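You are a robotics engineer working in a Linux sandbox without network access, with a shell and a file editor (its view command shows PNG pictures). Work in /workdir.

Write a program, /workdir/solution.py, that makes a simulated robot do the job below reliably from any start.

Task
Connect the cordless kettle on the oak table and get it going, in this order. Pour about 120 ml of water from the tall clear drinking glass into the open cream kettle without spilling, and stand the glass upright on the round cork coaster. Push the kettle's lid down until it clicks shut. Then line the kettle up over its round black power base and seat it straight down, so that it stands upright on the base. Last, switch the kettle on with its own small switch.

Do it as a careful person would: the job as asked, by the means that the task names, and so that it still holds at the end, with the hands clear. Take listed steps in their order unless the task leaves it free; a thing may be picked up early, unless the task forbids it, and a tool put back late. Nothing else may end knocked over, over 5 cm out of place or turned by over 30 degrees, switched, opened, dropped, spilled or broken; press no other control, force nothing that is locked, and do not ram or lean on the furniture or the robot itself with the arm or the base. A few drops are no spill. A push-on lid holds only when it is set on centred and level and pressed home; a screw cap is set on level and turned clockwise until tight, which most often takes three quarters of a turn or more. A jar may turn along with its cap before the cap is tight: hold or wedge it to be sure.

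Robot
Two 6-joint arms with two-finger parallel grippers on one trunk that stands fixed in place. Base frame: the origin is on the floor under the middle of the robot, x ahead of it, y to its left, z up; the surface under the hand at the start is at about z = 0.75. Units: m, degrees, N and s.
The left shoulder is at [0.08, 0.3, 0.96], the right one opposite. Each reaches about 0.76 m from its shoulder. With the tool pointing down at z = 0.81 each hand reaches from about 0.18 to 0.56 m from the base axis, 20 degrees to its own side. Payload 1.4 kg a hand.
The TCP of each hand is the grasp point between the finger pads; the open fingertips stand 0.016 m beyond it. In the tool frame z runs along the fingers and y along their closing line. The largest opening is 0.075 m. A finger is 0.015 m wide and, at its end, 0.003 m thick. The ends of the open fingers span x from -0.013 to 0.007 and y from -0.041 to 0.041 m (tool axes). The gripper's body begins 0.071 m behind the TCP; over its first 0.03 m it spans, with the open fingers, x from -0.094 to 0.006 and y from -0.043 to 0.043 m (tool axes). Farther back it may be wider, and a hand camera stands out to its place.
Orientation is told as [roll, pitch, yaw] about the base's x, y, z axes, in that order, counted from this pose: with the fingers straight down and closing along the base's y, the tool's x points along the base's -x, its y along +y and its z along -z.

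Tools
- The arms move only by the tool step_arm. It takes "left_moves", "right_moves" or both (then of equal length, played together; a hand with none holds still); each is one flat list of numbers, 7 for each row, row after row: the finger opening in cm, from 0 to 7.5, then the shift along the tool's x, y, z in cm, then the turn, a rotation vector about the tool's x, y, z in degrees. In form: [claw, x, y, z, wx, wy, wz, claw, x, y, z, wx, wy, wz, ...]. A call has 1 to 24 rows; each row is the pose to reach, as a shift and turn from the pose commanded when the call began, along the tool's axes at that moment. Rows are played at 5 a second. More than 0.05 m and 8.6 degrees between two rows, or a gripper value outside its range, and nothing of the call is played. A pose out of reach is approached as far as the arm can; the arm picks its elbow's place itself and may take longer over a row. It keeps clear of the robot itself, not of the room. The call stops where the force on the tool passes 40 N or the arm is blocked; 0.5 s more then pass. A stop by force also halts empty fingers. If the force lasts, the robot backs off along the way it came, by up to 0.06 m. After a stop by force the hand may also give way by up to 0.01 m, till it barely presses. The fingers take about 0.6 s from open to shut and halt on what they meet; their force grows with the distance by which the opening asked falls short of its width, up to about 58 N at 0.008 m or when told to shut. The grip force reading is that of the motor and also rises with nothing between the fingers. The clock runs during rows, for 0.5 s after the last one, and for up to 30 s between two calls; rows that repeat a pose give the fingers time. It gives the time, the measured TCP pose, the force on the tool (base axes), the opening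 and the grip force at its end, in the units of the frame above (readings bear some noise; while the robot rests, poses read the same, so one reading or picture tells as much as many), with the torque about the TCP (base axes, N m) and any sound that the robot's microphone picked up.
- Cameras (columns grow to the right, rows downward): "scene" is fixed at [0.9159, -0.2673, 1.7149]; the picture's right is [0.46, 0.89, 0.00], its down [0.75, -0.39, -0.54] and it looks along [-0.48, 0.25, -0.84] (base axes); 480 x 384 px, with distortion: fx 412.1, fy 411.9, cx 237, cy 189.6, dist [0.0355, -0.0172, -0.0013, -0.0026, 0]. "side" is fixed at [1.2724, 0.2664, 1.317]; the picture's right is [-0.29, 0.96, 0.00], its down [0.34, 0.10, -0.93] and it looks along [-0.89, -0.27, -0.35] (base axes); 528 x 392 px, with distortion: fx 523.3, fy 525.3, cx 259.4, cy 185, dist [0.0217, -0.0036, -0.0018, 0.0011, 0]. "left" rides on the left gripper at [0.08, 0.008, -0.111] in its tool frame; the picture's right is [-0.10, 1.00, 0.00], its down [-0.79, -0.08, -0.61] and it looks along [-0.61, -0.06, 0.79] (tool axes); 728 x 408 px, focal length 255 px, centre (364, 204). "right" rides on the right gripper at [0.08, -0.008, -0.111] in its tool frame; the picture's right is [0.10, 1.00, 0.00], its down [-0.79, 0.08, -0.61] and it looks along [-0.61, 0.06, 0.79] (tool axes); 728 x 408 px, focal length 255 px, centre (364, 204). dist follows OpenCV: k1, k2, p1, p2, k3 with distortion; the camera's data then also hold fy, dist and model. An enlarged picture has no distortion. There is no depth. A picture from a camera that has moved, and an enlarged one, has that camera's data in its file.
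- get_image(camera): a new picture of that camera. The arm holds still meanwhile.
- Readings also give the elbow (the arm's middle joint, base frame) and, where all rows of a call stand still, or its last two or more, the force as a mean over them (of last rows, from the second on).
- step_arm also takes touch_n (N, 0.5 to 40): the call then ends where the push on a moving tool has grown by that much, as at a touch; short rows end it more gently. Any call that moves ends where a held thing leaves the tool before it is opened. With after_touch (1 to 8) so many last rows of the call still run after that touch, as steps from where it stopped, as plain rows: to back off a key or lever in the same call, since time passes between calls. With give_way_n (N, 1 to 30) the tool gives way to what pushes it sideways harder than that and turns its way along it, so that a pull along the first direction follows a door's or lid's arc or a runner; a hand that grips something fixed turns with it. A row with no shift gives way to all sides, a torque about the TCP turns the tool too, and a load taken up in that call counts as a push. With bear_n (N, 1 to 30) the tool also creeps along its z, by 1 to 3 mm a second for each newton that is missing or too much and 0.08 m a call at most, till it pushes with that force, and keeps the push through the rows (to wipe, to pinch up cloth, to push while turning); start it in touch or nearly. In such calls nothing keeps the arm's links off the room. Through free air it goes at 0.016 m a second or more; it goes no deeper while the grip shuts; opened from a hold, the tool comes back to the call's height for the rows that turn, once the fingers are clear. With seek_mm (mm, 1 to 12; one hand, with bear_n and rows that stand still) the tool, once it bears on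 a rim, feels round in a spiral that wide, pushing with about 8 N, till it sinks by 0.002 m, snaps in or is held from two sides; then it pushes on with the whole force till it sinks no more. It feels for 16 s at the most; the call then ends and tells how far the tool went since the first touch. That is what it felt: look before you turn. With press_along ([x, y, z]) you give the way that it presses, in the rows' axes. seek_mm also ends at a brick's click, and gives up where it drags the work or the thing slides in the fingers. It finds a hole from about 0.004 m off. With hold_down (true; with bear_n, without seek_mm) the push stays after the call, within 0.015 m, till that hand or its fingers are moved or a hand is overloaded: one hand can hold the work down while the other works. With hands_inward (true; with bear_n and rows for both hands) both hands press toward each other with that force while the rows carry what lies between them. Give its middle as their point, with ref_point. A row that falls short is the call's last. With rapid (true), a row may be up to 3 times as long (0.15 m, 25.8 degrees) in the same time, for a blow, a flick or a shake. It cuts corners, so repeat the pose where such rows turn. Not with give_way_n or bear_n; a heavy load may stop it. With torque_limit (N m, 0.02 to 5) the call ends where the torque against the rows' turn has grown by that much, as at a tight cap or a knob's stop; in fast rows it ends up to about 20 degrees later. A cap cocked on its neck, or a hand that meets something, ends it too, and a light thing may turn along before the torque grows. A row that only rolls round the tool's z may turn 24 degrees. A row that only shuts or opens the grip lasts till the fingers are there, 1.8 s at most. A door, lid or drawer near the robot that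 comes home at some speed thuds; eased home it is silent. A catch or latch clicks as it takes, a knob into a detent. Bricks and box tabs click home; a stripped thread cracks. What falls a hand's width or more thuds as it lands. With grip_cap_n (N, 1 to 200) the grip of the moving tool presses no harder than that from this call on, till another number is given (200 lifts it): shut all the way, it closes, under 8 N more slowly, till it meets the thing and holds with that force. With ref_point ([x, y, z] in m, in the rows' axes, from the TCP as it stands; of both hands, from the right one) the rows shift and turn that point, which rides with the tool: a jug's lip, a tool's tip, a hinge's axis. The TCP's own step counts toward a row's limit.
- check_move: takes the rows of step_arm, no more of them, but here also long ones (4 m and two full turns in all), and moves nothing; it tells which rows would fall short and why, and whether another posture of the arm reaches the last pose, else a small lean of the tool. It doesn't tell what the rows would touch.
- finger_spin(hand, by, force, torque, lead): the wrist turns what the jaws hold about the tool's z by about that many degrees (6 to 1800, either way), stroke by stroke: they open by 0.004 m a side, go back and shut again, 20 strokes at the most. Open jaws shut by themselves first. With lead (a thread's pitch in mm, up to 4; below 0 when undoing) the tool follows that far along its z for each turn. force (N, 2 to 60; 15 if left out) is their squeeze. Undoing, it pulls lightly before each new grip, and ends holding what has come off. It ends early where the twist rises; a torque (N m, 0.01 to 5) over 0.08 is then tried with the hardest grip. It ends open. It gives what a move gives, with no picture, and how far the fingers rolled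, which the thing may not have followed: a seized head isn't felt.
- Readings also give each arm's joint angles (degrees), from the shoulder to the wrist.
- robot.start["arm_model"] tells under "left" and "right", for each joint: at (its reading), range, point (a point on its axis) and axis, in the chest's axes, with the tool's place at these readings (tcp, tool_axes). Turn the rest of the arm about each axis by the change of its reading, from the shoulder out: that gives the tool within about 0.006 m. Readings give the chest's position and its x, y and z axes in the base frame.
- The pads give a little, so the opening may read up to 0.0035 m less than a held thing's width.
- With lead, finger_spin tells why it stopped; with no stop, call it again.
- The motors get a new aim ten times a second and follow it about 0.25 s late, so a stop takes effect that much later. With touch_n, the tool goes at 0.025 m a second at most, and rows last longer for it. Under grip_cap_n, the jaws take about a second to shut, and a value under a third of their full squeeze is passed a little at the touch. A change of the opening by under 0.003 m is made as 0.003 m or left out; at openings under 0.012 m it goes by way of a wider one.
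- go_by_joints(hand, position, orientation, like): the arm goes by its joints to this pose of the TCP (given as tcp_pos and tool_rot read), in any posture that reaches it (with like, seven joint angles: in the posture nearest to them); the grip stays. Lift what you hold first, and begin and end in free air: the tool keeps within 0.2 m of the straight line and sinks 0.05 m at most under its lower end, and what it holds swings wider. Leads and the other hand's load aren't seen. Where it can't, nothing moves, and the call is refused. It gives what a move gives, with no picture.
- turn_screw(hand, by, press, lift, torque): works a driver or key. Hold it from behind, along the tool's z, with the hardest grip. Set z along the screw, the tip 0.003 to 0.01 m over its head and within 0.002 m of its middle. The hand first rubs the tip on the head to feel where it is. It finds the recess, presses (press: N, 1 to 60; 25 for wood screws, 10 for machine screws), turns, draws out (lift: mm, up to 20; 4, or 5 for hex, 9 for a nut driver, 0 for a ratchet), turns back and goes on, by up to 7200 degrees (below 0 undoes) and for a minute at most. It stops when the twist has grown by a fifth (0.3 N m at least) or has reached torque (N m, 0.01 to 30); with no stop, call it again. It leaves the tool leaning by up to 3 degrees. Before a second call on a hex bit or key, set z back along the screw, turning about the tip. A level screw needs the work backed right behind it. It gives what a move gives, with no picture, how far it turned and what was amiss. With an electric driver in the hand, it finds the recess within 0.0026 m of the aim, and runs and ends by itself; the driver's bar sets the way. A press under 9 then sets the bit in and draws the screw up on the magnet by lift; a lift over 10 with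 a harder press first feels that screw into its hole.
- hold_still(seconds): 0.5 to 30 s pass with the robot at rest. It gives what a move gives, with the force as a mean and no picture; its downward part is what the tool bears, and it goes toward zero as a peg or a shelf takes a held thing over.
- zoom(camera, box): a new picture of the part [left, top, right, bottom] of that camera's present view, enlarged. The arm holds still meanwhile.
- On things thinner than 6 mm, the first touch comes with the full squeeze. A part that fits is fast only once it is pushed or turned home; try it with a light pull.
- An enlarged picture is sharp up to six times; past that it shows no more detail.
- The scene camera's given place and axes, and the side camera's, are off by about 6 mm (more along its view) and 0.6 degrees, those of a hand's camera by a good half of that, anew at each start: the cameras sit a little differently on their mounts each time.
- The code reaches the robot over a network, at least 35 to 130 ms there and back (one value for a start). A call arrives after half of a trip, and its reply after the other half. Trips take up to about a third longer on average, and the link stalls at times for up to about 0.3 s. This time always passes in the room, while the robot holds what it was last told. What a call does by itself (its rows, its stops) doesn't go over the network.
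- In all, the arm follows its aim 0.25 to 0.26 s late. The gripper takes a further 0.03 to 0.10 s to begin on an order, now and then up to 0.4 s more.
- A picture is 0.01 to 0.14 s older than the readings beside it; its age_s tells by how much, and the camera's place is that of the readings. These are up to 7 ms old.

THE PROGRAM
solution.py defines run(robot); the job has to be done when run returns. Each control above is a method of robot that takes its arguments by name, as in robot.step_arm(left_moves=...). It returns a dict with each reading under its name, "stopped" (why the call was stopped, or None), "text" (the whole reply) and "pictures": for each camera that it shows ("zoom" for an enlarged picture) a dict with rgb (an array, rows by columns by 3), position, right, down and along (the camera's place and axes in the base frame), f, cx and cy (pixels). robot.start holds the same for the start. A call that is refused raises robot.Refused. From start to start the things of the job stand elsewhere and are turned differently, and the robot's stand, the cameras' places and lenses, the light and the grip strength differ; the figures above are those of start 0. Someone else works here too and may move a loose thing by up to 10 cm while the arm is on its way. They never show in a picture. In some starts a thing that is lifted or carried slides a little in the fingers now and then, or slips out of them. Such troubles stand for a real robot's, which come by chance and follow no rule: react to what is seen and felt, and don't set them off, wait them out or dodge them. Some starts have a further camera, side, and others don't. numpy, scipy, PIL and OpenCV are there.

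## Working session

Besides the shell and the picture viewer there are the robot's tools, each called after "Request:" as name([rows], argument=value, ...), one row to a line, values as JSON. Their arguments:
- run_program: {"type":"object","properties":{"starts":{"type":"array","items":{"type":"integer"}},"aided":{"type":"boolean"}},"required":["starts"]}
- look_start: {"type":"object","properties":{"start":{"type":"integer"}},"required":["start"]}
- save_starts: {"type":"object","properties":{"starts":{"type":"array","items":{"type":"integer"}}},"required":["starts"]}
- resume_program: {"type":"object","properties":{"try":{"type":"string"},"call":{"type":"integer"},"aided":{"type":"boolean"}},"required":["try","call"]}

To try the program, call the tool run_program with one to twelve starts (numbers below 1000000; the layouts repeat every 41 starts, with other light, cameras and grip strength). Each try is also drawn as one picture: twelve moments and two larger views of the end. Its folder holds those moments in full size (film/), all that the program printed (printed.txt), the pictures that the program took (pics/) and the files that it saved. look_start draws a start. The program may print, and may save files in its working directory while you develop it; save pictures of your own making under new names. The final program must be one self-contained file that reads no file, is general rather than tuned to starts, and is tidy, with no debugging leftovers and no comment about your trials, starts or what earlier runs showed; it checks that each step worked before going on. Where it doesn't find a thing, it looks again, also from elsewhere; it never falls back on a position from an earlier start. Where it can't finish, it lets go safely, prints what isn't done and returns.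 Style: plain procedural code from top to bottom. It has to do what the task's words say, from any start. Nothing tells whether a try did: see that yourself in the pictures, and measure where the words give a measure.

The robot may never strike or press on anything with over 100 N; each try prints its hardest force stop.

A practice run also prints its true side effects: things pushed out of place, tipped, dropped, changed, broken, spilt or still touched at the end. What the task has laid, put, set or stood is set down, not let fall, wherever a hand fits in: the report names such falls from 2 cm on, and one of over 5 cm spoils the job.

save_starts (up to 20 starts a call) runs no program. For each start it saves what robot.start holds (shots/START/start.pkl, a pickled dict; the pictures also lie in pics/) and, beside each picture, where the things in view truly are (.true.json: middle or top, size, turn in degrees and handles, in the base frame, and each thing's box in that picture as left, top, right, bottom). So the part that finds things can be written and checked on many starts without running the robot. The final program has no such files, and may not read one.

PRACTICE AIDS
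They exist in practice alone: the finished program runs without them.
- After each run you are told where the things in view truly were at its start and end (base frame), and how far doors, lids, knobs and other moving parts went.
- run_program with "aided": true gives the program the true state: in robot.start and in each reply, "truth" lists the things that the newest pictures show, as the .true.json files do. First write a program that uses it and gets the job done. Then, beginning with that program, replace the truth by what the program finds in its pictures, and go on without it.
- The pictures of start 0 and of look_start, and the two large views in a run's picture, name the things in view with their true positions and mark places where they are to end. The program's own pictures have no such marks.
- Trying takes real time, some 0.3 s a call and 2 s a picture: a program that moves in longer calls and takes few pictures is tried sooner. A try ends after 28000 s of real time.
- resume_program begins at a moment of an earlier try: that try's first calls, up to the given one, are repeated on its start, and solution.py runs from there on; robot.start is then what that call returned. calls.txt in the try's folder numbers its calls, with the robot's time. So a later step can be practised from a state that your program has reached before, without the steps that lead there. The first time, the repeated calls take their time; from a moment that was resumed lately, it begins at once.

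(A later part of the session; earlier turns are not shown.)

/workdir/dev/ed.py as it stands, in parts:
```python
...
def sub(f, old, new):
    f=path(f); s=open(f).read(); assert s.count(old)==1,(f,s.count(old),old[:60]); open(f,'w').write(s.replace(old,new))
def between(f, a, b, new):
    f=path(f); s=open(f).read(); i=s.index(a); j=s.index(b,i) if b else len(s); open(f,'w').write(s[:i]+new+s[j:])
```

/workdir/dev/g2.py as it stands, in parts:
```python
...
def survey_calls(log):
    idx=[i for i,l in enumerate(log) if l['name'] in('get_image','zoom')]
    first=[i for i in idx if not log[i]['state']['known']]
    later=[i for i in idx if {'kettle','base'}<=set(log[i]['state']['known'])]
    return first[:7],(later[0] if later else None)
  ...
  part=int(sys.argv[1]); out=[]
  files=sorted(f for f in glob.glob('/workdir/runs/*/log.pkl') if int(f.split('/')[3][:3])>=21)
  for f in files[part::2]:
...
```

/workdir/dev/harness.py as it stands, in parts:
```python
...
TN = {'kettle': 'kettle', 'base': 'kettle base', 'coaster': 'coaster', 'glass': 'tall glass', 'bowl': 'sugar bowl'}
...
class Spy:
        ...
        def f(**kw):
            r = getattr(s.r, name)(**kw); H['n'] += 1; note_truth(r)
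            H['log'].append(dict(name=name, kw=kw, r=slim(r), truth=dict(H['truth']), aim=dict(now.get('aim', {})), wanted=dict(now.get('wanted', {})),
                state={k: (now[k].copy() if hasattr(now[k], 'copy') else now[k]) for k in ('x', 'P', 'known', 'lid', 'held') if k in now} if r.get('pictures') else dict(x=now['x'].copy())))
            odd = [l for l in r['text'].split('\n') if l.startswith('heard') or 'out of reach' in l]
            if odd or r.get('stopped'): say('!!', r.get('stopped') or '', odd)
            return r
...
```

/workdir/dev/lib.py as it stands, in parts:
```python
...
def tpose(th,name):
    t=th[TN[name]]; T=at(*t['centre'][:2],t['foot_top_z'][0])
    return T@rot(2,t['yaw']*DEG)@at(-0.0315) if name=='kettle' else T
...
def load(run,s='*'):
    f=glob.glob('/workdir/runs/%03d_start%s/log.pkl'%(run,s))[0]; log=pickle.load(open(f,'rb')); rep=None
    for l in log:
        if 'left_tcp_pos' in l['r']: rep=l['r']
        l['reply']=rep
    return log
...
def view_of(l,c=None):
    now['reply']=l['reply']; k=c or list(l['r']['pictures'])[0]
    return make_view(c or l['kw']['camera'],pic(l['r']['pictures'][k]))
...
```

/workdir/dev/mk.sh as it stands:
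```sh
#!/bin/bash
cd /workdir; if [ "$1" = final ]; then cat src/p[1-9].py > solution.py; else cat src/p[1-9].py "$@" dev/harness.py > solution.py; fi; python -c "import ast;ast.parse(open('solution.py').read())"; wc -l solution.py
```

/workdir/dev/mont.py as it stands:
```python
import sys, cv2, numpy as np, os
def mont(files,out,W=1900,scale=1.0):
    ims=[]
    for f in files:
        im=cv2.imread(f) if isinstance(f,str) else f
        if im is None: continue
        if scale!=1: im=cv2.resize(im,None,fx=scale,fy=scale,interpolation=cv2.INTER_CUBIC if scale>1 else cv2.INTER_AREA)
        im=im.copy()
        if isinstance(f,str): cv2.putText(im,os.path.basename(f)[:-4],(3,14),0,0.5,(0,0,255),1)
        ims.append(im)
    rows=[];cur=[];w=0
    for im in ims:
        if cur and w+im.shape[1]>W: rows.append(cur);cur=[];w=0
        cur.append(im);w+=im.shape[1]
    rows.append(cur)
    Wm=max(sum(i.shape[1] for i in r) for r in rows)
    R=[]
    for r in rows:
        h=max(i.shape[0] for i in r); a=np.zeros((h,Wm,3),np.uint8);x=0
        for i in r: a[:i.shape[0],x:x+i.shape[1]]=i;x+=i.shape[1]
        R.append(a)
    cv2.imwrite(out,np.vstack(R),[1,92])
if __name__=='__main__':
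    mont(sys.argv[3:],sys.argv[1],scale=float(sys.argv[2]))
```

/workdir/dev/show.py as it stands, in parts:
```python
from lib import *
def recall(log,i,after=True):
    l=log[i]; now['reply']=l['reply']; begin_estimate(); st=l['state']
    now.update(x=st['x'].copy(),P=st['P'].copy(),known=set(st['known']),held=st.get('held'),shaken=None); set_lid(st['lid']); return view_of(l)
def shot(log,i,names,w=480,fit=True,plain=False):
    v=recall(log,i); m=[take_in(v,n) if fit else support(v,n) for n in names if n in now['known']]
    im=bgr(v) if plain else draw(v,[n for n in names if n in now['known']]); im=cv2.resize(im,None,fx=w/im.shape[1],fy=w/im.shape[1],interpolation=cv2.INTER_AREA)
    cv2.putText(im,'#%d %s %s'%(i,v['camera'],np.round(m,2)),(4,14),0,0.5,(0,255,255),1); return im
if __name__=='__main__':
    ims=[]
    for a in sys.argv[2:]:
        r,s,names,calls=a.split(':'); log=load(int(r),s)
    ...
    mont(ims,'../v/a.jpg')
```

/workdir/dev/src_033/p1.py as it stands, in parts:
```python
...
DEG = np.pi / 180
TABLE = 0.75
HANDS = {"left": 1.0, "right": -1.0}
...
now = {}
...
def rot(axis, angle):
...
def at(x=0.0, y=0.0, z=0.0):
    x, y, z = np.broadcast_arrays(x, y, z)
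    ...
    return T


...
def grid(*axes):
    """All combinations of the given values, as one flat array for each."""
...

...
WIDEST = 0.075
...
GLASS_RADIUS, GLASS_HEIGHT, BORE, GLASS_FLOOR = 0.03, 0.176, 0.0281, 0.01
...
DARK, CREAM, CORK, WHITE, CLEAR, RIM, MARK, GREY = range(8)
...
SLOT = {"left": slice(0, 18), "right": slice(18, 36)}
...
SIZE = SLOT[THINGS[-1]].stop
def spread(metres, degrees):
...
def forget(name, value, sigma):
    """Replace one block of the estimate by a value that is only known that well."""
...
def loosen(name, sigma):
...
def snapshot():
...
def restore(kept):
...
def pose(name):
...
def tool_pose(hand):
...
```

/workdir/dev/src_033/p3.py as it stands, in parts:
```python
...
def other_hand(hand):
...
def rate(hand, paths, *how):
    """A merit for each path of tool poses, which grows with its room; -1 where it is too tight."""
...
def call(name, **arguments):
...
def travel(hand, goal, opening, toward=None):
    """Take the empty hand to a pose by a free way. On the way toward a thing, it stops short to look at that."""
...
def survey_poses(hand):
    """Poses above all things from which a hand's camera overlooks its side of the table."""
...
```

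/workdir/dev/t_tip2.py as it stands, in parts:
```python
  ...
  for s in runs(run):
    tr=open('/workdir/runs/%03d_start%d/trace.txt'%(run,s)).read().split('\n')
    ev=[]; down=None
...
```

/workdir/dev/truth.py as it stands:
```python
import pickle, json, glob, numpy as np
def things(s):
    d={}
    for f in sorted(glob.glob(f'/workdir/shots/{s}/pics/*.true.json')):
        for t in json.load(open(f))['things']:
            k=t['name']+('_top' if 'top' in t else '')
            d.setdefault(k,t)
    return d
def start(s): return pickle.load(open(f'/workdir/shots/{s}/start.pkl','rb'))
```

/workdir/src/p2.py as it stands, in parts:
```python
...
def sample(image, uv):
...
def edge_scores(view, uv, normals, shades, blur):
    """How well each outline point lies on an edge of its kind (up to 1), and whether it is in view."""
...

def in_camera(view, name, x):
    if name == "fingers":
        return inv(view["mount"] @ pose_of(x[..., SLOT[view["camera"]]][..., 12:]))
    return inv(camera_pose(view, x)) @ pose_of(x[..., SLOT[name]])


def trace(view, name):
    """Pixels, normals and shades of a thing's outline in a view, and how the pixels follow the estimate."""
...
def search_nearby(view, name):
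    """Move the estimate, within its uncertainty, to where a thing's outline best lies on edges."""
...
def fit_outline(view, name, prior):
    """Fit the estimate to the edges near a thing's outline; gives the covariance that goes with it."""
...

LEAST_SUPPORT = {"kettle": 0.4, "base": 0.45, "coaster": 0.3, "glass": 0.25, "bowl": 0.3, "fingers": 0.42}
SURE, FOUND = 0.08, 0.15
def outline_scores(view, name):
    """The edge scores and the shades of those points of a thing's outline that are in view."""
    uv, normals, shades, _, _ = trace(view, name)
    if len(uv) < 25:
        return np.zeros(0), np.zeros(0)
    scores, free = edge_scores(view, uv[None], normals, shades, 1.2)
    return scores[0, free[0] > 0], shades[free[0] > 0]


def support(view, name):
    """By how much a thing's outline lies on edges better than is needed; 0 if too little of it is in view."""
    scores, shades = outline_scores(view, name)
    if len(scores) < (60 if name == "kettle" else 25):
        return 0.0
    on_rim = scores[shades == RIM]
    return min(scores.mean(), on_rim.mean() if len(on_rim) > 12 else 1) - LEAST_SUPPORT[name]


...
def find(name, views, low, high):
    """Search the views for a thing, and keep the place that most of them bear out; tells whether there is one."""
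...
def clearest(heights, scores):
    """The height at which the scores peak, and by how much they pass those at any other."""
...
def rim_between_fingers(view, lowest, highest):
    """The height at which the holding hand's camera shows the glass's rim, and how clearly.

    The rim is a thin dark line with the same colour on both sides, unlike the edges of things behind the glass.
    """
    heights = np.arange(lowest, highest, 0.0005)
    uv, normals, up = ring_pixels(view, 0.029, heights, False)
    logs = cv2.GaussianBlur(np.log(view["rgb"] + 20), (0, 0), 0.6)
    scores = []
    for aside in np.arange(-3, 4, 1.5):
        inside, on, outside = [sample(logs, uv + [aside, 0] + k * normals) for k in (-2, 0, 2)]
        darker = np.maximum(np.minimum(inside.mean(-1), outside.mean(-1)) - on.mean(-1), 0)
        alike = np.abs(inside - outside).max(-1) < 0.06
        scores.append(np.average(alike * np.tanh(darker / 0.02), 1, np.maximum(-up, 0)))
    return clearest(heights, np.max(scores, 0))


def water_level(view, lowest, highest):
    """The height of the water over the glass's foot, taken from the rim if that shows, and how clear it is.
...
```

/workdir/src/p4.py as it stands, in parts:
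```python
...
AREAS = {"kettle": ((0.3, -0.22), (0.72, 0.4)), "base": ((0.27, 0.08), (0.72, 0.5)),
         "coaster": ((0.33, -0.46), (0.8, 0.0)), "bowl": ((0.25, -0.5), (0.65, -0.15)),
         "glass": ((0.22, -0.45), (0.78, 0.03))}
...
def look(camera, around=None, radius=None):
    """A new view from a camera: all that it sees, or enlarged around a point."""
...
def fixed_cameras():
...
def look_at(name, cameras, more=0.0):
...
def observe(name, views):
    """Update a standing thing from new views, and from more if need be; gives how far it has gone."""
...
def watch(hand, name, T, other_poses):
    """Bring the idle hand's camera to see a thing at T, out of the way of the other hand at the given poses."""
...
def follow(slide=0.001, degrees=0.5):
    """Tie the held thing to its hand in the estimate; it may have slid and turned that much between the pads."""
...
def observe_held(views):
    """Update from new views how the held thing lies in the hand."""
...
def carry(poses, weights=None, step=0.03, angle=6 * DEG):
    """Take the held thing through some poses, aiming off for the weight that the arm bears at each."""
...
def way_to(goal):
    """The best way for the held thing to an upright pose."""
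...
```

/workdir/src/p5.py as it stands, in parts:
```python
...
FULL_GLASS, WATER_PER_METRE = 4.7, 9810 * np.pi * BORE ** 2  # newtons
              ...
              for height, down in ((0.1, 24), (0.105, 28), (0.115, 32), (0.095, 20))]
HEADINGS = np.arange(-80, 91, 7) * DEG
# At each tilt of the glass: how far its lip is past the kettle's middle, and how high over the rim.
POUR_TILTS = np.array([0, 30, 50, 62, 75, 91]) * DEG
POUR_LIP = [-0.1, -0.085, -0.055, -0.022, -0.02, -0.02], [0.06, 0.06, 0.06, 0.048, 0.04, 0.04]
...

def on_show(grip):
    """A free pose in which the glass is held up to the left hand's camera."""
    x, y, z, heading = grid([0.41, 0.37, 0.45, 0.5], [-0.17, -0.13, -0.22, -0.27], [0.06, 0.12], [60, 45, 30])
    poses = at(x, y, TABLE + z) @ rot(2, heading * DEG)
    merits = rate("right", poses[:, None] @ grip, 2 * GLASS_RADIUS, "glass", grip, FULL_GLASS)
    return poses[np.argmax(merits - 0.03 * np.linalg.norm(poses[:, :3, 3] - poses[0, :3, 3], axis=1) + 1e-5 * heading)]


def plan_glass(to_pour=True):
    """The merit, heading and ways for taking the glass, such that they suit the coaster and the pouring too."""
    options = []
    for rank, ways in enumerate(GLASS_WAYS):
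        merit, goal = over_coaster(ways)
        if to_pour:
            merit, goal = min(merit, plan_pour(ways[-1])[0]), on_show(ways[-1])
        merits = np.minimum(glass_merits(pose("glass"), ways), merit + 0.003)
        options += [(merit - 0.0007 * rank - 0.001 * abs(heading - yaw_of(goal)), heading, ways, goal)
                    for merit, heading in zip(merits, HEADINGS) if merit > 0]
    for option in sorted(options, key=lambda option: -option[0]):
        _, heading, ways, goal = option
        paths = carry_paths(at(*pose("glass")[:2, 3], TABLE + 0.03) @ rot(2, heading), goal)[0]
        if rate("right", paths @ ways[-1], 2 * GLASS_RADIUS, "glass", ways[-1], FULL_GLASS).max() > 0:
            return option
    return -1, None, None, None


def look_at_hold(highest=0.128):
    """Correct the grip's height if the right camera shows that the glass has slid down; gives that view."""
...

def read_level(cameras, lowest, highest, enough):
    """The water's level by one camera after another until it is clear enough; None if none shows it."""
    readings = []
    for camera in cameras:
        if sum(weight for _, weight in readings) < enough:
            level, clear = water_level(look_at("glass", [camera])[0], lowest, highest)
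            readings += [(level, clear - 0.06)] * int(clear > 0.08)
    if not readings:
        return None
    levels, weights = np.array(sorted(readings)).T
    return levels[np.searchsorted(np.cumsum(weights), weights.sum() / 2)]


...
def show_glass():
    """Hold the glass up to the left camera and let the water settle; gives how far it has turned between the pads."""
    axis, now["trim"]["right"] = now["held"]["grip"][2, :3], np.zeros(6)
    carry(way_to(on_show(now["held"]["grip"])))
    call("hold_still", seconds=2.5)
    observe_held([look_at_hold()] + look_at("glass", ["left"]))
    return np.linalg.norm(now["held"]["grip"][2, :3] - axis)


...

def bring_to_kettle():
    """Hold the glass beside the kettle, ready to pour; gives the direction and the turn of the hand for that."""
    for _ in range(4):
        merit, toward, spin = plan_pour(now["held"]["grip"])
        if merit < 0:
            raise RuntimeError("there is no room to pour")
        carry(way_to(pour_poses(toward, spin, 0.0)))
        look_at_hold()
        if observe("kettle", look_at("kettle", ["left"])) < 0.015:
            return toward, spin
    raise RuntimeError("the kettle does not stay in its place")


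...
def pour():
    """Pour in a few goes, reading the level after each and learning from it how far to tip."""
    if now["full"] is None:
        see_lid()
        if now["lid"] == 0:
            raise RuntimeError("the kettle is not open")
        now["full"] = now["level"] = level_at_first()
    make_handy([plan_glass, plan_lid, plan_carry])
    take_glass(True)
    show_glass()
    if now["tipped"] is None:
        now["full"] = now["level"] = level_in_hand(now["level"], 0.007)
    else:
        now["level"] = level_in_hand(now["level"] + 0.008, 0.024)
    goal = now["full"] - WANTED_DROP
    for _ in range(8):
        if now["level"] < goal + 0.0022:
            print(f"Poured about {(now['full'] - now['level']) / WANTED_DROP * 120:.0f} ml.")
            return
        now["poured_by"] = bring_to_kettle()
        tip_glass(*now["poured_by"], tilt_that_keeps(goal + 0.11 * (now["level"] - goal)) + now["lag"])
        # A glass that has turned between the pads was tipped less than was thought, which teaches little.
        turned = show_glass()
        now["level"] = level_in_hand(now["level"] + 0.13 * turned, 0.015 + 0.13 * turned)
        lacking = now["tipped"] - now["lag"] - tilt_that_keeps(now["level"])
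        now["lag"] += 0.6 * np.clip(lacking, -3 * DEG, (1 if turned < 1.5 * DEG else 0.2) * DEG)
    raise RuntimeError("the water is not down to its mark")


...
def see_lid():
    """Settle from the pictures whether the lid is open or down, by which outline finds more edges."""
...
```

```bash
cd /workdir/dev; tail -n 4 o1.txt; tail -n 4 o2.txt; cat > g3.py <<'E'
from lib import *
D=pickle.load(open('g2_0.pkl','rb'))+pickle.load(open('g2_1.pkl','rb'))
runs_=sorted({d['run'] for d in D}); print(len(runs_),'surveys')
T=[d for d in D if d['by']=='true' and d['ok']]; F=[d for d in D if d['f'] is not None and not d['ok'] and d['by']!='true']
print(len(T),len(F),[d['run'] for d in D if d['by']=='true' and not d['ok']])
for by in('scene','side','left','right','all'):
    print(by,[sum(d['ok'] for d in D if d['by']==by and d['rank']==r) for r in range(3)])
def parts(f):
    sc,sh=f['sc'],f['sh']; rim=sh==RIM
    if len(sc)<25: return None
    r=np.tanh(np.maximum(f['ridge'],0)/0.04)
    return dict(mean=sc.mean(),sides=sc[~rim].mean() if (~rim).any() else np.nan,rim=sc[rim].mean() if rim.sum()>12 else np.nan,
      ridge=r[1:4].max(0)[rim].mean() if rim.sum()>12 else np.nan, both=np.maximum(sc,r[1:4].max(0))[rim].mean() if rim.sum()>12 else np.nan,water=f['water'].max(),merit=f['merit'])
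if __name__=='__main__':
  for cam in('scene','side','left','right'):
    for lab,S,qs in(('true',T,[1,5,25,50]),('false',F,[50,90,98,100])):
        P=[p for d in S for f in d['f'] if f['cam']==cam for p in [parts(f)] if p]
        print(cam,lab,len(P),' '.join('%s %s'%(k,np.nanpercentile([p[k] for p in P],qs).round(2)) for k in('mean','rim','ridge','water','merit')))
E
python g3.py
```

```text
1122
1100
143 surveys
143 1150 []
scene [np.int64(141), np.int64(70), np.int64(16)]
side [np.int64(103), np.int64(74), np.int64(23)]
left [np.int64(19), np.int64(25), np.int64(11)]
right [np.int64(134), np.int64(70), np.int64(7)]
all [143, np.int64(79), np.int64(14)]
scene true 265 mean [0.47 0.55 0.61 0.66] rim [0.39 0.46 0.55 0.63] ridge [0.13 0.41 0.71 0.91] water [0.   0.08 0.4  0.67] merit [0.14 0.21 0.3  0.37]
scene false 1742 mean [0.22 0.47 0.64 0.86] rim [0.14 0.33 0.47 0.93] ridge [0.11 0.26 0.35 0.51] water [0.1  0.3  0.47 0.92] merit [-0.14  0.08  0.38  0.61]
side true 226 mean [0.37 0.43 0.55 0.61] rim [0.15 0.27 0.41 0.47] ridge [0.   0.   0.04 0.21] water [0.06 0.11 0.2  0.31] merit [-0.1   0.02  0.15  0.22]
side false 1664 mean [0.24 0.5  0.63 0.82] rim [0.16 0.43 0.63 0.85] ridge [0.09 0.21 0.31 0.59] water [0.16 0.51 0.67 0.79] merit [-0.14  0.09  0.31  0.57]
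left true 139 mean [0.17 0.24 0.33 0.38] rim [0.08 0.15 0.23 0.26] ridge [0.03 0.08 0.17 0.28] water [0.08 0.32 0.49 0.73] merit [-0.17 -0.1  -0.03  0.01]
left false 998 mean [0.31 0.54 0.68 0.8 ] rim [0.28 0.45 0.6  0.69] ridge [0.1  0.23 0.31 0.53] water [0.17 0.39 0.74 0.96] merit [-0.01  0.25  0.43  0.55]
right true 286 mean [0.33 0.43 0.53 0.63] rim [0.02 0.19 0.39 0.58] ridge [0.11 0.27 0.55 0.7 ] water [0.1  0.63 0.86 0.9 ] merit [-0.23 -0.06  0.14  0.33]
right false 1693 mean [0.2  0.54 0.74 0.85] rim [0.17 0.4  0.6  0.83] ridge [0.08 0.2  0.32 0.5 ] water [0.09 0.34 0.77 0.99] merit [-0.11  0.28  0.49  0.6 ]
```

```bash
cd /workdir/dev; cat > g4.py <<'E'
from g3 import *
def tot(d,fn,cap=True,percam=False):
    by={}
    for f in d['f']:
        p=parts(f)
        if p:
            m=fn(p); m=max(m,-0.05) if f['cam']=='side' and cap else m
            by.setdefault(f['cam'],[]).append(m)
    return sum((np.mean(v) if percam else np.sum(v)) for v in by.values())
def water(d):
    by={}
    for f in d['f']:
        if len(f['sc'])>=25: by.setdefault(f['cam'],[]).append(np.maximum(f['water'],0))
    if not by: return 0
    from scipy.ndimage import maximum_filter1d
    return np.sum([maximum_filter1d(np.max(v,0),7) for v in by.values()],0).max()
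nz=lambda a,b: b if np.isnan(a) else a
M={'now':lambda p:p['merit'],'mean':lambda p:p['mean']-0.35,'avg':lambda p:(p['mean']+nz(p['rim'],p['mean']))/2-0.3,
   'both':lambda p:min(p['mean'],nz(p['both'],1))-0.3,'bothavg':lambda p:(p['mean']+nz(p['both'],p['mean']))/2-0.35,
   'ridge':lambda p:(p['mean']+nz(p['ridge'],p['mean']))/2-0.27}
def report(name,score):
    t={d['run']:score(d) for d in T}; f={}
    for d in F: f[d['run']]=max(f.get(d['run'],-9),score(d))
    gap=np.array([t[r]-f[r] for r in t if r in f]); tv=np.array(list(t.values())); fv=np.array(list(f.values()))
    print('%-14s'%name,'true',np.percentile(tv,[0,2,10,50]).round(2),'false',np.percentile(fv,[50,90,98,100]).round(2),'gap',np.sort(gap)[:6].round(2))
for k,fn in M.items():
    report(k,lambda d:tot(d,fn)); report(k+' percam',lambda d:tot(d,fn,percam=True))
report('water',water)
for k in ('now','avg','ridge'): report(k+'+water',lambda d:tot(d,M[k],percam=True)+0.5*water(d))
bad=sorted(F,key=lambda d:-tot(d,M['now']))[:6]
for d in bad: print(d['run'],d['by'],d['rank'],round(d['err'],3),[(f['cam'][:2],round(f['merit'],2)) for f in d['f']])
E
python g4.py
```

```text
143 surveys
143 1150 []
scene [np.int64(141), np.int64(70), np.int64(16)]
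side [np.int64(103), np.int64(74), np.int64(23)]
left [np.int64(19), np.int64(25), np.int64(11)]
right [np.int64(134), np.int64(70), np.int64(7)]
all [143, np.int64(79), np.int64(14)]
now            true [-0.16  0.72  1.03  1.63] false [0.27 0.7  0.87 0.95] gap [-0.65  0.    0.02  0.02  0.04  0.17]
now percam     true [-0.08  0.37  0.53  0.86] false [0.17 0.41 0.5  0.7 ] gap [-0.22 -0.21 -0.21  0.05  0.06  0.06]
mean           true [0.6  0.87 0.99 1.5 ] false [0.13 0.44 0.61 0.78] gap [0.32 0.49 0.5  0.65 0.66 0.66]
mean percam    true [0.24 0.4  0.54 0.81] false [0.04 0.25 0.39 0.5 ] gap [0.16 0.19 0.2  0.21 0.24 0.27]
avg            true [0.46 0.83 1.16 1.57] false [0.23 0.59 0.73 0.8 ] gap [0.12 0.37 0.39 0.41 0.48 0.48]
avg percam     true [0.23 0.44 0.57 0.86] false [0.15 0.33 0.48 0.6 ] gap [-0.03  0.01  0.08  0.11  0.11  0.15]
both           true [0.85 1.1  1.24 1.77] false [0.22 0.58 0.72 0.8 ] gap [0.59 0.68 0.7  0.7  0.76 0.78]
both percam    true [0.39 0.59 0.7  0.98] false [0.13 0.33 0.43 0.6 ] gap [0.26 0.29 0.3  0.31 0.35 0.38]
bothavg        true [1.16 1.28 1.65 2.07] false [0.2  0.51 0.6  0.65] gap [0.82 0.83 1.02 1.03 1.05 1.05]
bothavg percam true [0.62 0.72 0.87 1.15] false [0.13 0.28 0.38 0.5 ] gap [0.4  0.44 0.48 0.53 0.53 0.54]
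ridge          true [0.77 1.16 1.44 2.03] false [0.21 0.65 0.81 0.89] gap [0.7  0.7  0.78 0.8  0.83 0.88]
ridge percam   true [0.59 0.67 0.78 1.09] false [0.14 0.36 0.46 0.66] gap [0.21 0.24 0.37 0.37 0.39 0.4 ]
water          true [0.7  1.17 1.77 2.34] false [0.83 1.11 1.25 1.45] gap [-0.4   0.06  0.49  0.49  0.51  0.54]
now+water      true [0.91 1.31 1.61 2.05] false [0.41 0.68 0.91 0.93] gap [0.16 0.57 0.68 0.71 0.77 0.78]
avg+water      true [1.12 1.4  1.62 2.05] false [0.38 0.68 0.82 0.95] gap [0.4  0.79 0.85 0.85 0.9  0.93]
ridge+water    true [1.11 1.4  1.83 2.24] false [0.4  0.62 0.79 0.9 ] gap [0.43 0.67 0.77 0.86 0.96 1.  ]
(21, '0') right 1 0.228 [('ri', np.float32(0.52)), ('ri', np.float32(0.55)), ('le', np.float32(-0.07)), ('sc', 0.0), ('si', np.float32(-0.33))]
(21, '0') right 0 0.227 [('ri', np.float32(0.52)), ('ri', np.float32(0.55)), ('le', np.float32(-0.08)), ('sc', 0.0), ('si', np.float32(-0.33))]
(31, '4') right 0 0.264 [('ri', np.float32(0.52)), ('ri', np.float32(0.47)), ('le', 0.0), ('sc', np.float32(-0.04)), ('si', np.float32(-0.15))]
(30, '4') right 0 0.264 [('ri', np.float32(0.51)), ('ri', np.float32(0.48)), ('le', 0.0), ('sc', np.float32(-0.06)), ('si', np.float32(-0.15))]
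(29, '4') right 0 0.264 [('ri', np.float32(0.49)), ('ri', np.float32(0.47)), ('le', 0.0), ('sc', np.float32(-0.05)), ('si', np.float32(-0.16))]
(32, '32') all 2 0.209 [('le', np.float32(-0.03)), ('ri', np.float32(0.24)), ('ri', np.float32(0.31)), ('sc', np.float32(0.04)), ('sc', np.float32(0.03)), ('si', np.float32(0.13)), ('si', np.float32(0.12))]
```

```bash
cd /workdir/dev; cat > g5.py <<'E'
# per-view supports of the glass on all later pictures: true place, slid along the axis, and moved away
from g2 import *
def ft(v):
    uv,nn,sh,_,scale=trace(v,'glass')
    if len(uv)<25: return None
    sc,fr=[a[0] for a in edge_scores(v,uv[None],nn,sh,1.2)]
    if (fr>0).sum()<25: return None
    return dict(cam=v['camera'],sc=sc[fr>0],sh=sh[fr>0],ridge=ridge(v,uv,nn)[:,fr>0],scale=scale.mean())
def fit(v):
    forget('shake',0,spread(0.0012,0.2) if v['camera'] in HANDS else spread(0.0003,0.02)); now['shaken']=v
    if len(trace(v,'glass')[0])<25: return None
    prior=now['x']; search_nearby(v,'glass'); fit_outline(v,'glass',prior); return ft(v)
part=int(sys.argv[1]); out=[]; rng=np.random.default_rng(part)
files=sorted(f for f in glob.glob('/workdir/runs/*/log.pkl') if int(f.split('/')[3][:3])>=41)
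for f in files[part::2]:
    r=int(f.split('/')[3][:3]); s=f.split('start')[1].split('/')[0]; log=load(r,s)
    calls=[]
    for l in open(f.replace('log.pkl','trace.txt')):
        w=l.split()
        if len(w)<4: continue
        i=int(w[0][1:])
        if (w[2]=='observe' and w[3]=='glass') or w[2]=='water_level' or (w[2]=='observe_held' and log[i].get('state',{}).get('held') and log[i]['state']['held']['name']=='glass'):
            if log[i]['name'] in('zoom','get_image'): calls.append(i)
    for i in sorted(set(calls)):
        try:
            v=recall(log,i); held=now['held'] is not None
            if 'glass' not in now['known']: continue
            if held: follow(0.004,3)
            else: loosen('glass',spread([0.0015,0.0015,0],0))
            kept=snapshot(); a=fit(v)
            if a is None: continue
            out.append(('held' if held else 'stand','true',r,s,i,a)); fitted=now['x'].copy()
            for k in range(2):
                restore(kept); now['x']=fitted.copy()
                if held: now['x'][SLOT['glass']][2]+=(0.02,0.035)[k]
                else:
                    t=rng.uniform(0,6.28); now['x'][SLOT['glass']][:2]+=rng.uniform(0.03,0.1)*np.array([np.cos(t),np.sin(t)])
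                a=fit(v)
                if a and np.linalg.norm(now['x'][SLOT['glass']][:3]-fitted[SLOT['glass']][:3])>0.012: out.append(('held' if held else 'stand','false',r,s,i,a))
        except Exception as e: print(r,s,i,repr(e))
pickle.dump(out,open(f'g5_{part}.pkl','wb')); print(len(out))
E
export OMP_NUM_THREADS=1 OPENBLAS_NUM_THREADS=1; (timeout 560 python g5.py 0 > o1.txt 2>&1 &  timeout 560 python g5.py 1 > o2.txt 2>&1; wait); tail -n 3 o1.txt; tail -n 3 o2.txt
cat > g6.py <<'E'
from lib import *
D=pickle.load(open('g5_0.pkl','rb'))+pickle.load(open('g5_1.pkl','rb'))
def sup(f,kind):
    sc,rim=f['sc'],f['sh']==RIM
    if rim.sum()<=12: return sc.mean()-(0.25 if kind=='now' else kind[1])
    if kind=='now': return min(sc.mean(),sc[rim].mean())-0.25
    r=np.tanh(np.maximum(f['ridge'],0)/0.04); r=r[1:4].max(0) if kind[2]==3 else r[2]
    sc=np.where(rim,np.maximum(sc,r),sc)
    return (min(sc.mean(),sc[rim].mean()) if kind[0]=='min' else (sc.mean()+sc[rim].mean())/2)-kind[1]
for how in('stand','held'):
  for cam in('right','left','scene','side'):
    t=[d[5] for d in D if d[:2]==(how,'true') and d[5]['cam']==cam]; f=[d[5] for d in D if d[:2]==(how,'false') and d[5]['cam']==cam]
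    if len(t)<5 or not f: continue
    print(how,cam,len(t),len(f))
    for kind in('now',('min',0.3,3),('min',0.33,3),('min',0.3,1),('avg',0.38,3)):
        a,b=np.array([sup(x,kind) for x in t]),np.array([sup(x,kind) for x in f])
        print('   %-18s true >0 %.2f >S %.2f p5 %.2f med %.2f| false >0 %.2f >S %.2f'%(kind if kind=='now' else str(kind),(a>0).mean(),(a>SURE).mean(),np.percentile(a,5),np.median(a),(b>0).mean(),(b>SURE).mean()))
E
python g6.py
```

```text
1197
1186
stand right 281 516
   now                true >0 1.00 >S 0.99 p5 0.13 med 0.44| false >0 0.27 >S 0.16
   ('min', 0.3, 3)    true >0 1.00 >S 1.00 p5 0.19 med 0.43| false >0 0.26 >S 0.12
   ('min', 0.33, 3)   true >0 1.00 >S 1.00 p5 0.16 med 0.40| false >0 0.21 >S 0.08
   ('min', 0.3, 1)    true >0 1.00 >S 0.99 p5 0.16 med 0.41| false >0 0.24 >S 0.11
   ('avg', 0.38, 3)   true >0 1.00 >S 1.00 p5 0.15 med 0.36| false >0 0.16 >S 0.05
stand left 74 142
   now                true >0 0.88 >S 0.78 p5 -0.03 med 0.17| false >0 0.25 >S 0.10
   ('min', 0.3, 3)    true >0 0.96 >S 0.86 p5 0.04 med 0.30| false >0 0.34 >S 0.13
   ('min', 0.33, 3)   true >0 0.96 >S 0.85 p5 0.01 med 0.27| false >0 0.23 >S 0.11
   ('min', 0.3, 1)    true >0 0.95 >S 0.86 p5 0.00 med 0.25| false >0 0.26 >S 0.13
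   ('avg', 0.38, 3)   true >0 0.95 >S 0.88 p5 -0.00 med 0.26| false >0 0.25 >S 0.11
stand scene 16 31
   now                true >0 0.94 >S 0.94 p5 0.16 med 0.39| false >0 0.03 >S 0.03
   ('min', 0.3, 3)    true >0 0.94 >S 0.94 p5 0.29 med 0.47| false >0 0.06 >S 0.03
   ('min', 0.33, 3)   true >0 0.94 >S 0.94 p5 0.26 med 0.44| false >0 0.03 >S 0.03
   ('min', 0.3, 1)    true >0 0.94 >S 0.94 p5 0.22 med 0.43| false >0 0.03 >S 0.03
   ('avg', 0.38, 3)   true >0 0.94 >S 0.94 p5 0.24 med 0.46| false >0 0.03 >S 0.03
held left 424 803
   now                true >0 0.99 >S 0.99 p5 0.30 med 0.52| false >0 0.95 >S 0.94
   ('min', 0.3, 3)    true >0 1.00 >S 1.00 p5 0.34 med 0.47| false >0 0.95 >S 0.94
   ('min', 0.33, 3)   true >0 1.00 >S 1.00 p5 0.31 med 0.44| false >0 0.95 >S 0.94
   ('min', 0.3, 1)    true >0 1.00 >S 0.99 p5 0.30 med 0.47| false >0 0.95 >S 0.94
   ('avg', 0.38, 3)   true >0 1.00 >S 1.00 p5 0.26 med 0.39| false >0 0.97 >S 0.94
held scene 23 46
   now                true >0 1.00 >S 1.00 p5 0.38 med 0.57| false >0 0.76 >S 0.74
   ('min', 0.3, 3)    true >0 1.00 >S 1.00 p5 0.43 med 0.54| false >0 0.78 >S 0.76
   ('min', 0.33, 3)   true >0 1.00 >S 1.00 p5 0.40 med 0.51| false >0 0.78 >S 0.74
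   ('min', 0.3, 1)    true >0 1.00 >S 1.00 p5 0.42 med 0.54| false >0 0.78 >S 0.74
   ('avg', 0.38, 3)   true >0 1.00 >S 1.00 p5 0.35 med 0.47| false >0 0.89 >S 0.78
held side 8 16
   now                true >0 1.00 >S 1.00 p5 0.40 med 0.48| false >0 0.81 >S 0.81
   ('min', 0.3, 3)    true >0 1.00 >S 1.00 p5 0.35 med 0.43| false >0 0.81 >S 0.81
   ('min', 0.33, 3)   true >0 1.00 >S 1.00 p5 0.32 med 0.40| false >0 0.81 >S 0.81
   ('min', 0.3, 1)    true >0 1.00 >S 1.00 p5 0.35 med 0.43| false >0 0.81 >S 0.81
   ('avg', 0.38, 3)   true >0 1.00 >S 1.00 p5 0.27 med 0.35| false >0 0.88 >S 0.81
```

```bash
cd /workdir/dev; cat ed.py; cat > e26.py <<'E'
from ed import *
sub('p2','''def in_camera(view, name, x):''','''def line_scores(view, uv, normals):
    """By how much each point of a line is darker than both its sides, and by how much those differ in colour."""
    logs = cv2.GaussianBlur(np.log(view["rgb"] + 20), (0, 0), 0.6)
    inside, on, outside = [sample(logs, uv + k * normals) for k in (-2, 0, 2)]
    darker = np.minimum(inside.mean(-1), outside.mean(-1)) - on.mean(-1)
    return np.maximum(darker, 0), np.abs(inside - outside).max(-1)


def in_camera(view, name, x):''')
sub('p2','"glass": 0.25, "bowl"','"glass": 0.37, "bowl"')
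sub('p2','''    scores, free = edge_scores(view, uv[None], normals, shades, 1.2)
    return scores[0, free[0] > 0], shades[free[0] > 0]
''','''    (scores,), (free,) = edge_scores(view, uv[None], normals, shades, 1.2)
    if name == "glass":
        # Its rim also shows as a thin dark line, which holds even where stronger edges cross it.
        darker = line_scores(view, uv + np.array([-0.5, 0, 0.5])[:, None, None] * normals, normals)[0].max(0)
        scores = np.where(shades == RIM, np.maximum(scores, np.tanh(darker / 0.04)), scores)
    return scores[free > 0], shades[free > 0]
''')
sub('p2','''    return min(scores.mean(), on_rim.mean() if len(on_rim) > 12 else 1) - LEAST_SUPPORT[name]''',
 '''    return (scores.mean() + (on_rim if len(on_rim) > 12 else scores).mean()) / 2 - LEAST_SUPPORT[name]''')
between('p2','''    logs = cv2.GaussianBlur(np.log(view["rgb"] + 20), (0, 0), 0.6)
    scores = []''','''    return clearest(heights, np.max(scores, 0))''','''    scores = []
    for aside in np.arange(-3, 4, 1.5):
        darker, sides_differ = line_scores(view, uv + [aside, 0], normals)
        scores.append(np.average((sides_differ < 0.06) * np.tanh(darker / 0.02), 1, np.maximum(-up, 0)))
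''')
between('p5','def on_show(grip):','def plan_glass(','''def on_show(grip, spot=SHOW_SPOTS[0]):
    """A free pose near a spot, in which the glass is held up to the left hand's camera."""
    x, y, z, heading = grid([0.41, 0.37, 0.45, 0.5], [-0.17, -0.13, -0.22, -0.27], [0.06, 0.12], [60, 45, 30])
    poses = at(x, y, TABLE + z) @ rot(2, heading * DEG)
    merits = rate("right", poses[:, None] @ grip, 2 * GLASS_RADIUS, "glass", grip, FULL_GLASS)
    return poses[np.argmax(merits - 0.03 * np.linalg.norm(np.c_[x, y, z] - spot, axis=1) + 1e-5 * heading)]


''')
sub('p5','''HEADINGS = np.arange(-80, 91, 7) * DEG
''','''HEADINGS = np.arange(-80, 91, 7) * DEG
SHOW_SPOTS = [(0.41, -0.17, 0.06), (0.41, -0.17, 0.15), (0.46, -0.23, 0.06)]
''')
between('p5','def read_level(','def bring_to_kettle(','''def read_level(readings, cameras, lowest, highest, enough):
    """Add readings of the water's level by one camera after another; gives it once enough of them agree, else None."""
    for camera in cameras:
        level, clear = water_level(look_at("glass", [camera])[0], lowest, highest)
        readings.append((level, max(clear - 0.06, 0)))
        levels, weights = np.array(readings).T
        lead = np.where(np.abs(levels - levels[:, None]) < 0.004, 1, -1) @ weights
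        if lead.max() > enough:
            return levels[np.argmax(lead + 0.01 * weights)]
    return None


def level_at_first():
    """Read the level in the standing glass; if it does not show, take one hand after the other nearer."""
    readings = []
    level = read_level(readings, ["right", "left"] + fixed_cameras(), 0.058, 0.14, 0.35)
    for hand in HANDS:
        if level is None:
            watch(hand, "glass", pose("glass"), [tool_pose(other_hand(hand))])
            observe("glass", [look(hand)])
            level = read_level(readings, [hand], 0.058, 0.14, 0.25)
            travel(hand, survey_poses(hand)[0], WIDEST)
    if level is None:
        raise RuntimeError("the water's level is not to be seen")
    return level


def show_glass(spot=SHOW_SPOTS[0]):
    """Hold the glass up to the left camera and let the water settle; gives how far it has turned between the pads."""
    axis, now["trim"]["right"] = now["held"]["grip"][2, :3], np.zeros(6)
    carry(way_to(on_show(now["held"]["grip"], spot)))
    call("hold_still", seconds=2.5)
    observe_held([look_at_hold()] + look_at("glass", ["left"]))
    return np.linalg.norm(now["held"]["grip"][2, :3] - axis)


def level_in_hand(expected, doubt):
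    """Read the level in the shown glass, if need be against other backgrounds; the last resort is the one expected."""
    readings = []
    for spot in SHOW_SPOTS:
        if readings:
            show_glass(spot)
        level = read_level(readings, ["left"] + fixed_cameras(), expected - doubt, expected + doubt, 0.16)
        if level is not None:
            return level
    print("The water's level does not show clearly; it is reckoned from what was seen before and the glass's tilt.")
    return expected


''')
sub('p5','''    if now["full"] is None:
        see_lid()''','''    if now["tipped"] is None:
        see_lid()''')
E
python e26.py; git -C /workdir status 2>/dev/null | head -1; grep -n "def rim_between" -A16 ../src/p2.py; grep -n "def on_show" -B3 -A10 ../src/p5.py | head -30; awk 'length>120' ../src/*.py
```

```text
def path(f): return '/workdir/'+(f if '/' in f else 'src/%s.py'%f)
def sub(f, old, new):
    f=path(f); s=open(f).read(); assert s.count(old)==1,(f,s.count(old),old[:60]); open(f,'w').write(s.replace(old,new))
def between(f, a, b, new):
    f=path(f); s=open(f).read(); i=s.index(a); j=s.index(b,i) if b else len(s); open(f,'w').write(s[:i]+new+s[j:])
388:def rim_between_fingers(view, lowest, highest):
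389-    """The height at which the holding hand's camera shows the glass's rim, and how clearly.
390-
391-    The rim is a thin dark line with the same colour on both sides, unlike the edges of things behind the glass.
392-    """
393-    heights = np.arange(lowest, highest, 0.0005)
394-    uv, normals, up = ring_pixels(view, 0.029, heights, False)
395-    scores = []
396-    for aside in np.arange(-3, 4, 1.5):
397-        darker, sides_differ = line_scores(view, uv + [aside, 0], normals)
398-        scores.append(np.average((sides_differ < 0.06) * np.tanh(darker / 0.02), 1, np.maximum(-up, 0)))
399-    return clearest(heights, np.max(scores, 0))
400-
401-
402-def water_level(view, lowest, highest):
403-    """The height of the water over the glass's foot, taken from the rim if that shows, and how clear it is.
404-
155-    return merits[best], poses[best]
156-
157-
158:def on_show(grip, spot=SHOW_SPOTS[0]):
159-    """A free pose near a spot, in which the glass is held up to the left hand's camera."""
160-    x, y, z, heading = grid([0.41, 0.37, 0.45, 0.5], [-0.17, -0.13, -0.22, -0.27], [0.06, 0.12], [60, 45, 30])
161-    poses = at(x, y, TABLE + z) @ rot(2, heading * DEG)
162-    merits = rate("right", poses[:, None] @ grip, 2 * GLASS_RADIUS, "glass", grip, FULL_GLASS)
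163-    return poses[np.argmax(merits - 0.03 * np.linalg.norm(np.c_[x, y, z] - spot, axis=1) + 1e-5 * heading)]
164-
165-
166-def plan_glass(to_pour=True):
167-    """The merit, heading and ways for taking the glass, such that they suit the coaster and the pouring too."""
168-    options = []
```

```bash
cd /workdir/dev; cat > e27.py <<'E'
from ed import *
sub('p5','''SHOW_SPOTS = [(0.41, -0.17, 0.06), (0.41, -0.17, 0.15), (0.46, -0.23, 0.06)]
''','')
between('p5','def on_show(grip','def plan_glass(','''def on_show(grip, used=()):
    """A free pose, away from those used already, in which the glass is held up to the left hand's camera."""
    x, y, z, heading = grid([0.41, 0.37, 0.45, 0.5], [-0.17, -0.13, -0.22, -0.27], [0.06, 0.12], [60, 45, 30])
    poses = at(x, y, TABLE + z) @ rot(2, heading * DEG)
    merits = rate("right", poses[:, None] @ grip, 2 * GLASS_RADIUS, "glass", grip, FULL_GLASS)
    first, *others = [np.linalg.norm((poses - T)[:, :3, 3], axis=1) for T in [poses[0], *used]]
    return poses[np.argmax(merits - 0.03 * first - sum(0.01 * (gaps < 0.045) for gaps in others) + 1e-5 * heading)]


''')
sub('p5','def show_glass(spot=SHOW_SPOTS[0]):','def show_glass(used=()):')
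sub('p5','on_show(now["held"]["grip"], spot)','on_show(now["held"]["grip"], used)')
sub('p5','''    readings = []
    for spot in SHOW_SPOTS:
        if readings:
            show_glass(spot)
''','''    readings, used = [], []
    for _ in range(3):
        if used:
            show_glass(used)
        used.append(pose("glass"))
''')
E
python e27.py; cat > g7.py <<'E'
# the finder as a whole on all first surveys, then the standing level from the logged pictures
from g2 import *
part=int(sys.argv[1]); bad=0;n=0; tot=[]
files=sorted(f for f in glob.glob('/workdir/runs/*/log.pkl') if int(f.split('/')[3][:3])>=21)
for f in files[part::2]:
    r=int(f.split('/')[3][:3]); s=f.split('start')[1].split('/')[0]
    log=load(r,s); first,later=survey_calls(log)
    if later is None or len(first)<5 or len(log[later]['state']['x'])!=SIZE: continue
    recall(log,later); now['known'].discard('glass'); views=[view_of(log[i]) for i in first]; now['x'][SLOT['glass']]=0
    th=log[0]['truth']; G=tpose(th,'glass'); off=(pose('coaster')-tpose(th,'coaster'))[:2,3] if 'coaster' in now['known'] and TN['coaster'] in th else 0
    t=time.process_time(); ok=find('glass',views,*AREAS['glass']); t=time.process_time()-t
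    e=np.linalg.norm(pose('glass')[:2,3]-G[:2,3]-off); n+=1; tot.append((e,t))
    if not ok or e>0.008: print(r,s,ok,round(e,3))
print(n,np.percentile(tot,[50,100],axis=0))
E
export OMP_NUM_THREADS=1 OPENBLAS_NUM_THREADS=1; (timeout 560 python g7.py 0 > o1.txt 2>&1 &  timeout 560 python g7.py 1 > o2.txt 2>&1; wait); cat o1.txt o2.txt
```

```text
72 [[0.001 1.555]
 [0.004 6.889]]
71 [[0.001 1.536]
 [0.004 6.35 ]]
```

```bash
cd /workdir; cat > dev/x_weak.py <<'E'

# injector: unclear level readings
_wl = water_level; _W = dict(n=0, m=0)
def water_level(view, lo, hi):
    r = _wl(view, lo, hi); kind = int(abs(now["robot"].start["pictures"]["scene"]["position"][0]) * 1e4) % 2
    if now["held"] is None:
        _W['m'] += 1
        if kind and _W['m'] <= len(fixed_cameras()) + 2: return r[0], 0.0
    elif now["tipped"] is not None:
        _W['n'] += 1
        if _W['n'] <= 2 * (len(fixed_cameras()) + 1): return r[0], min(r[1], 0.0)
    return r
E
dev/mk.sh dev/x_weak.py
```

```text
2079 solution.py
```

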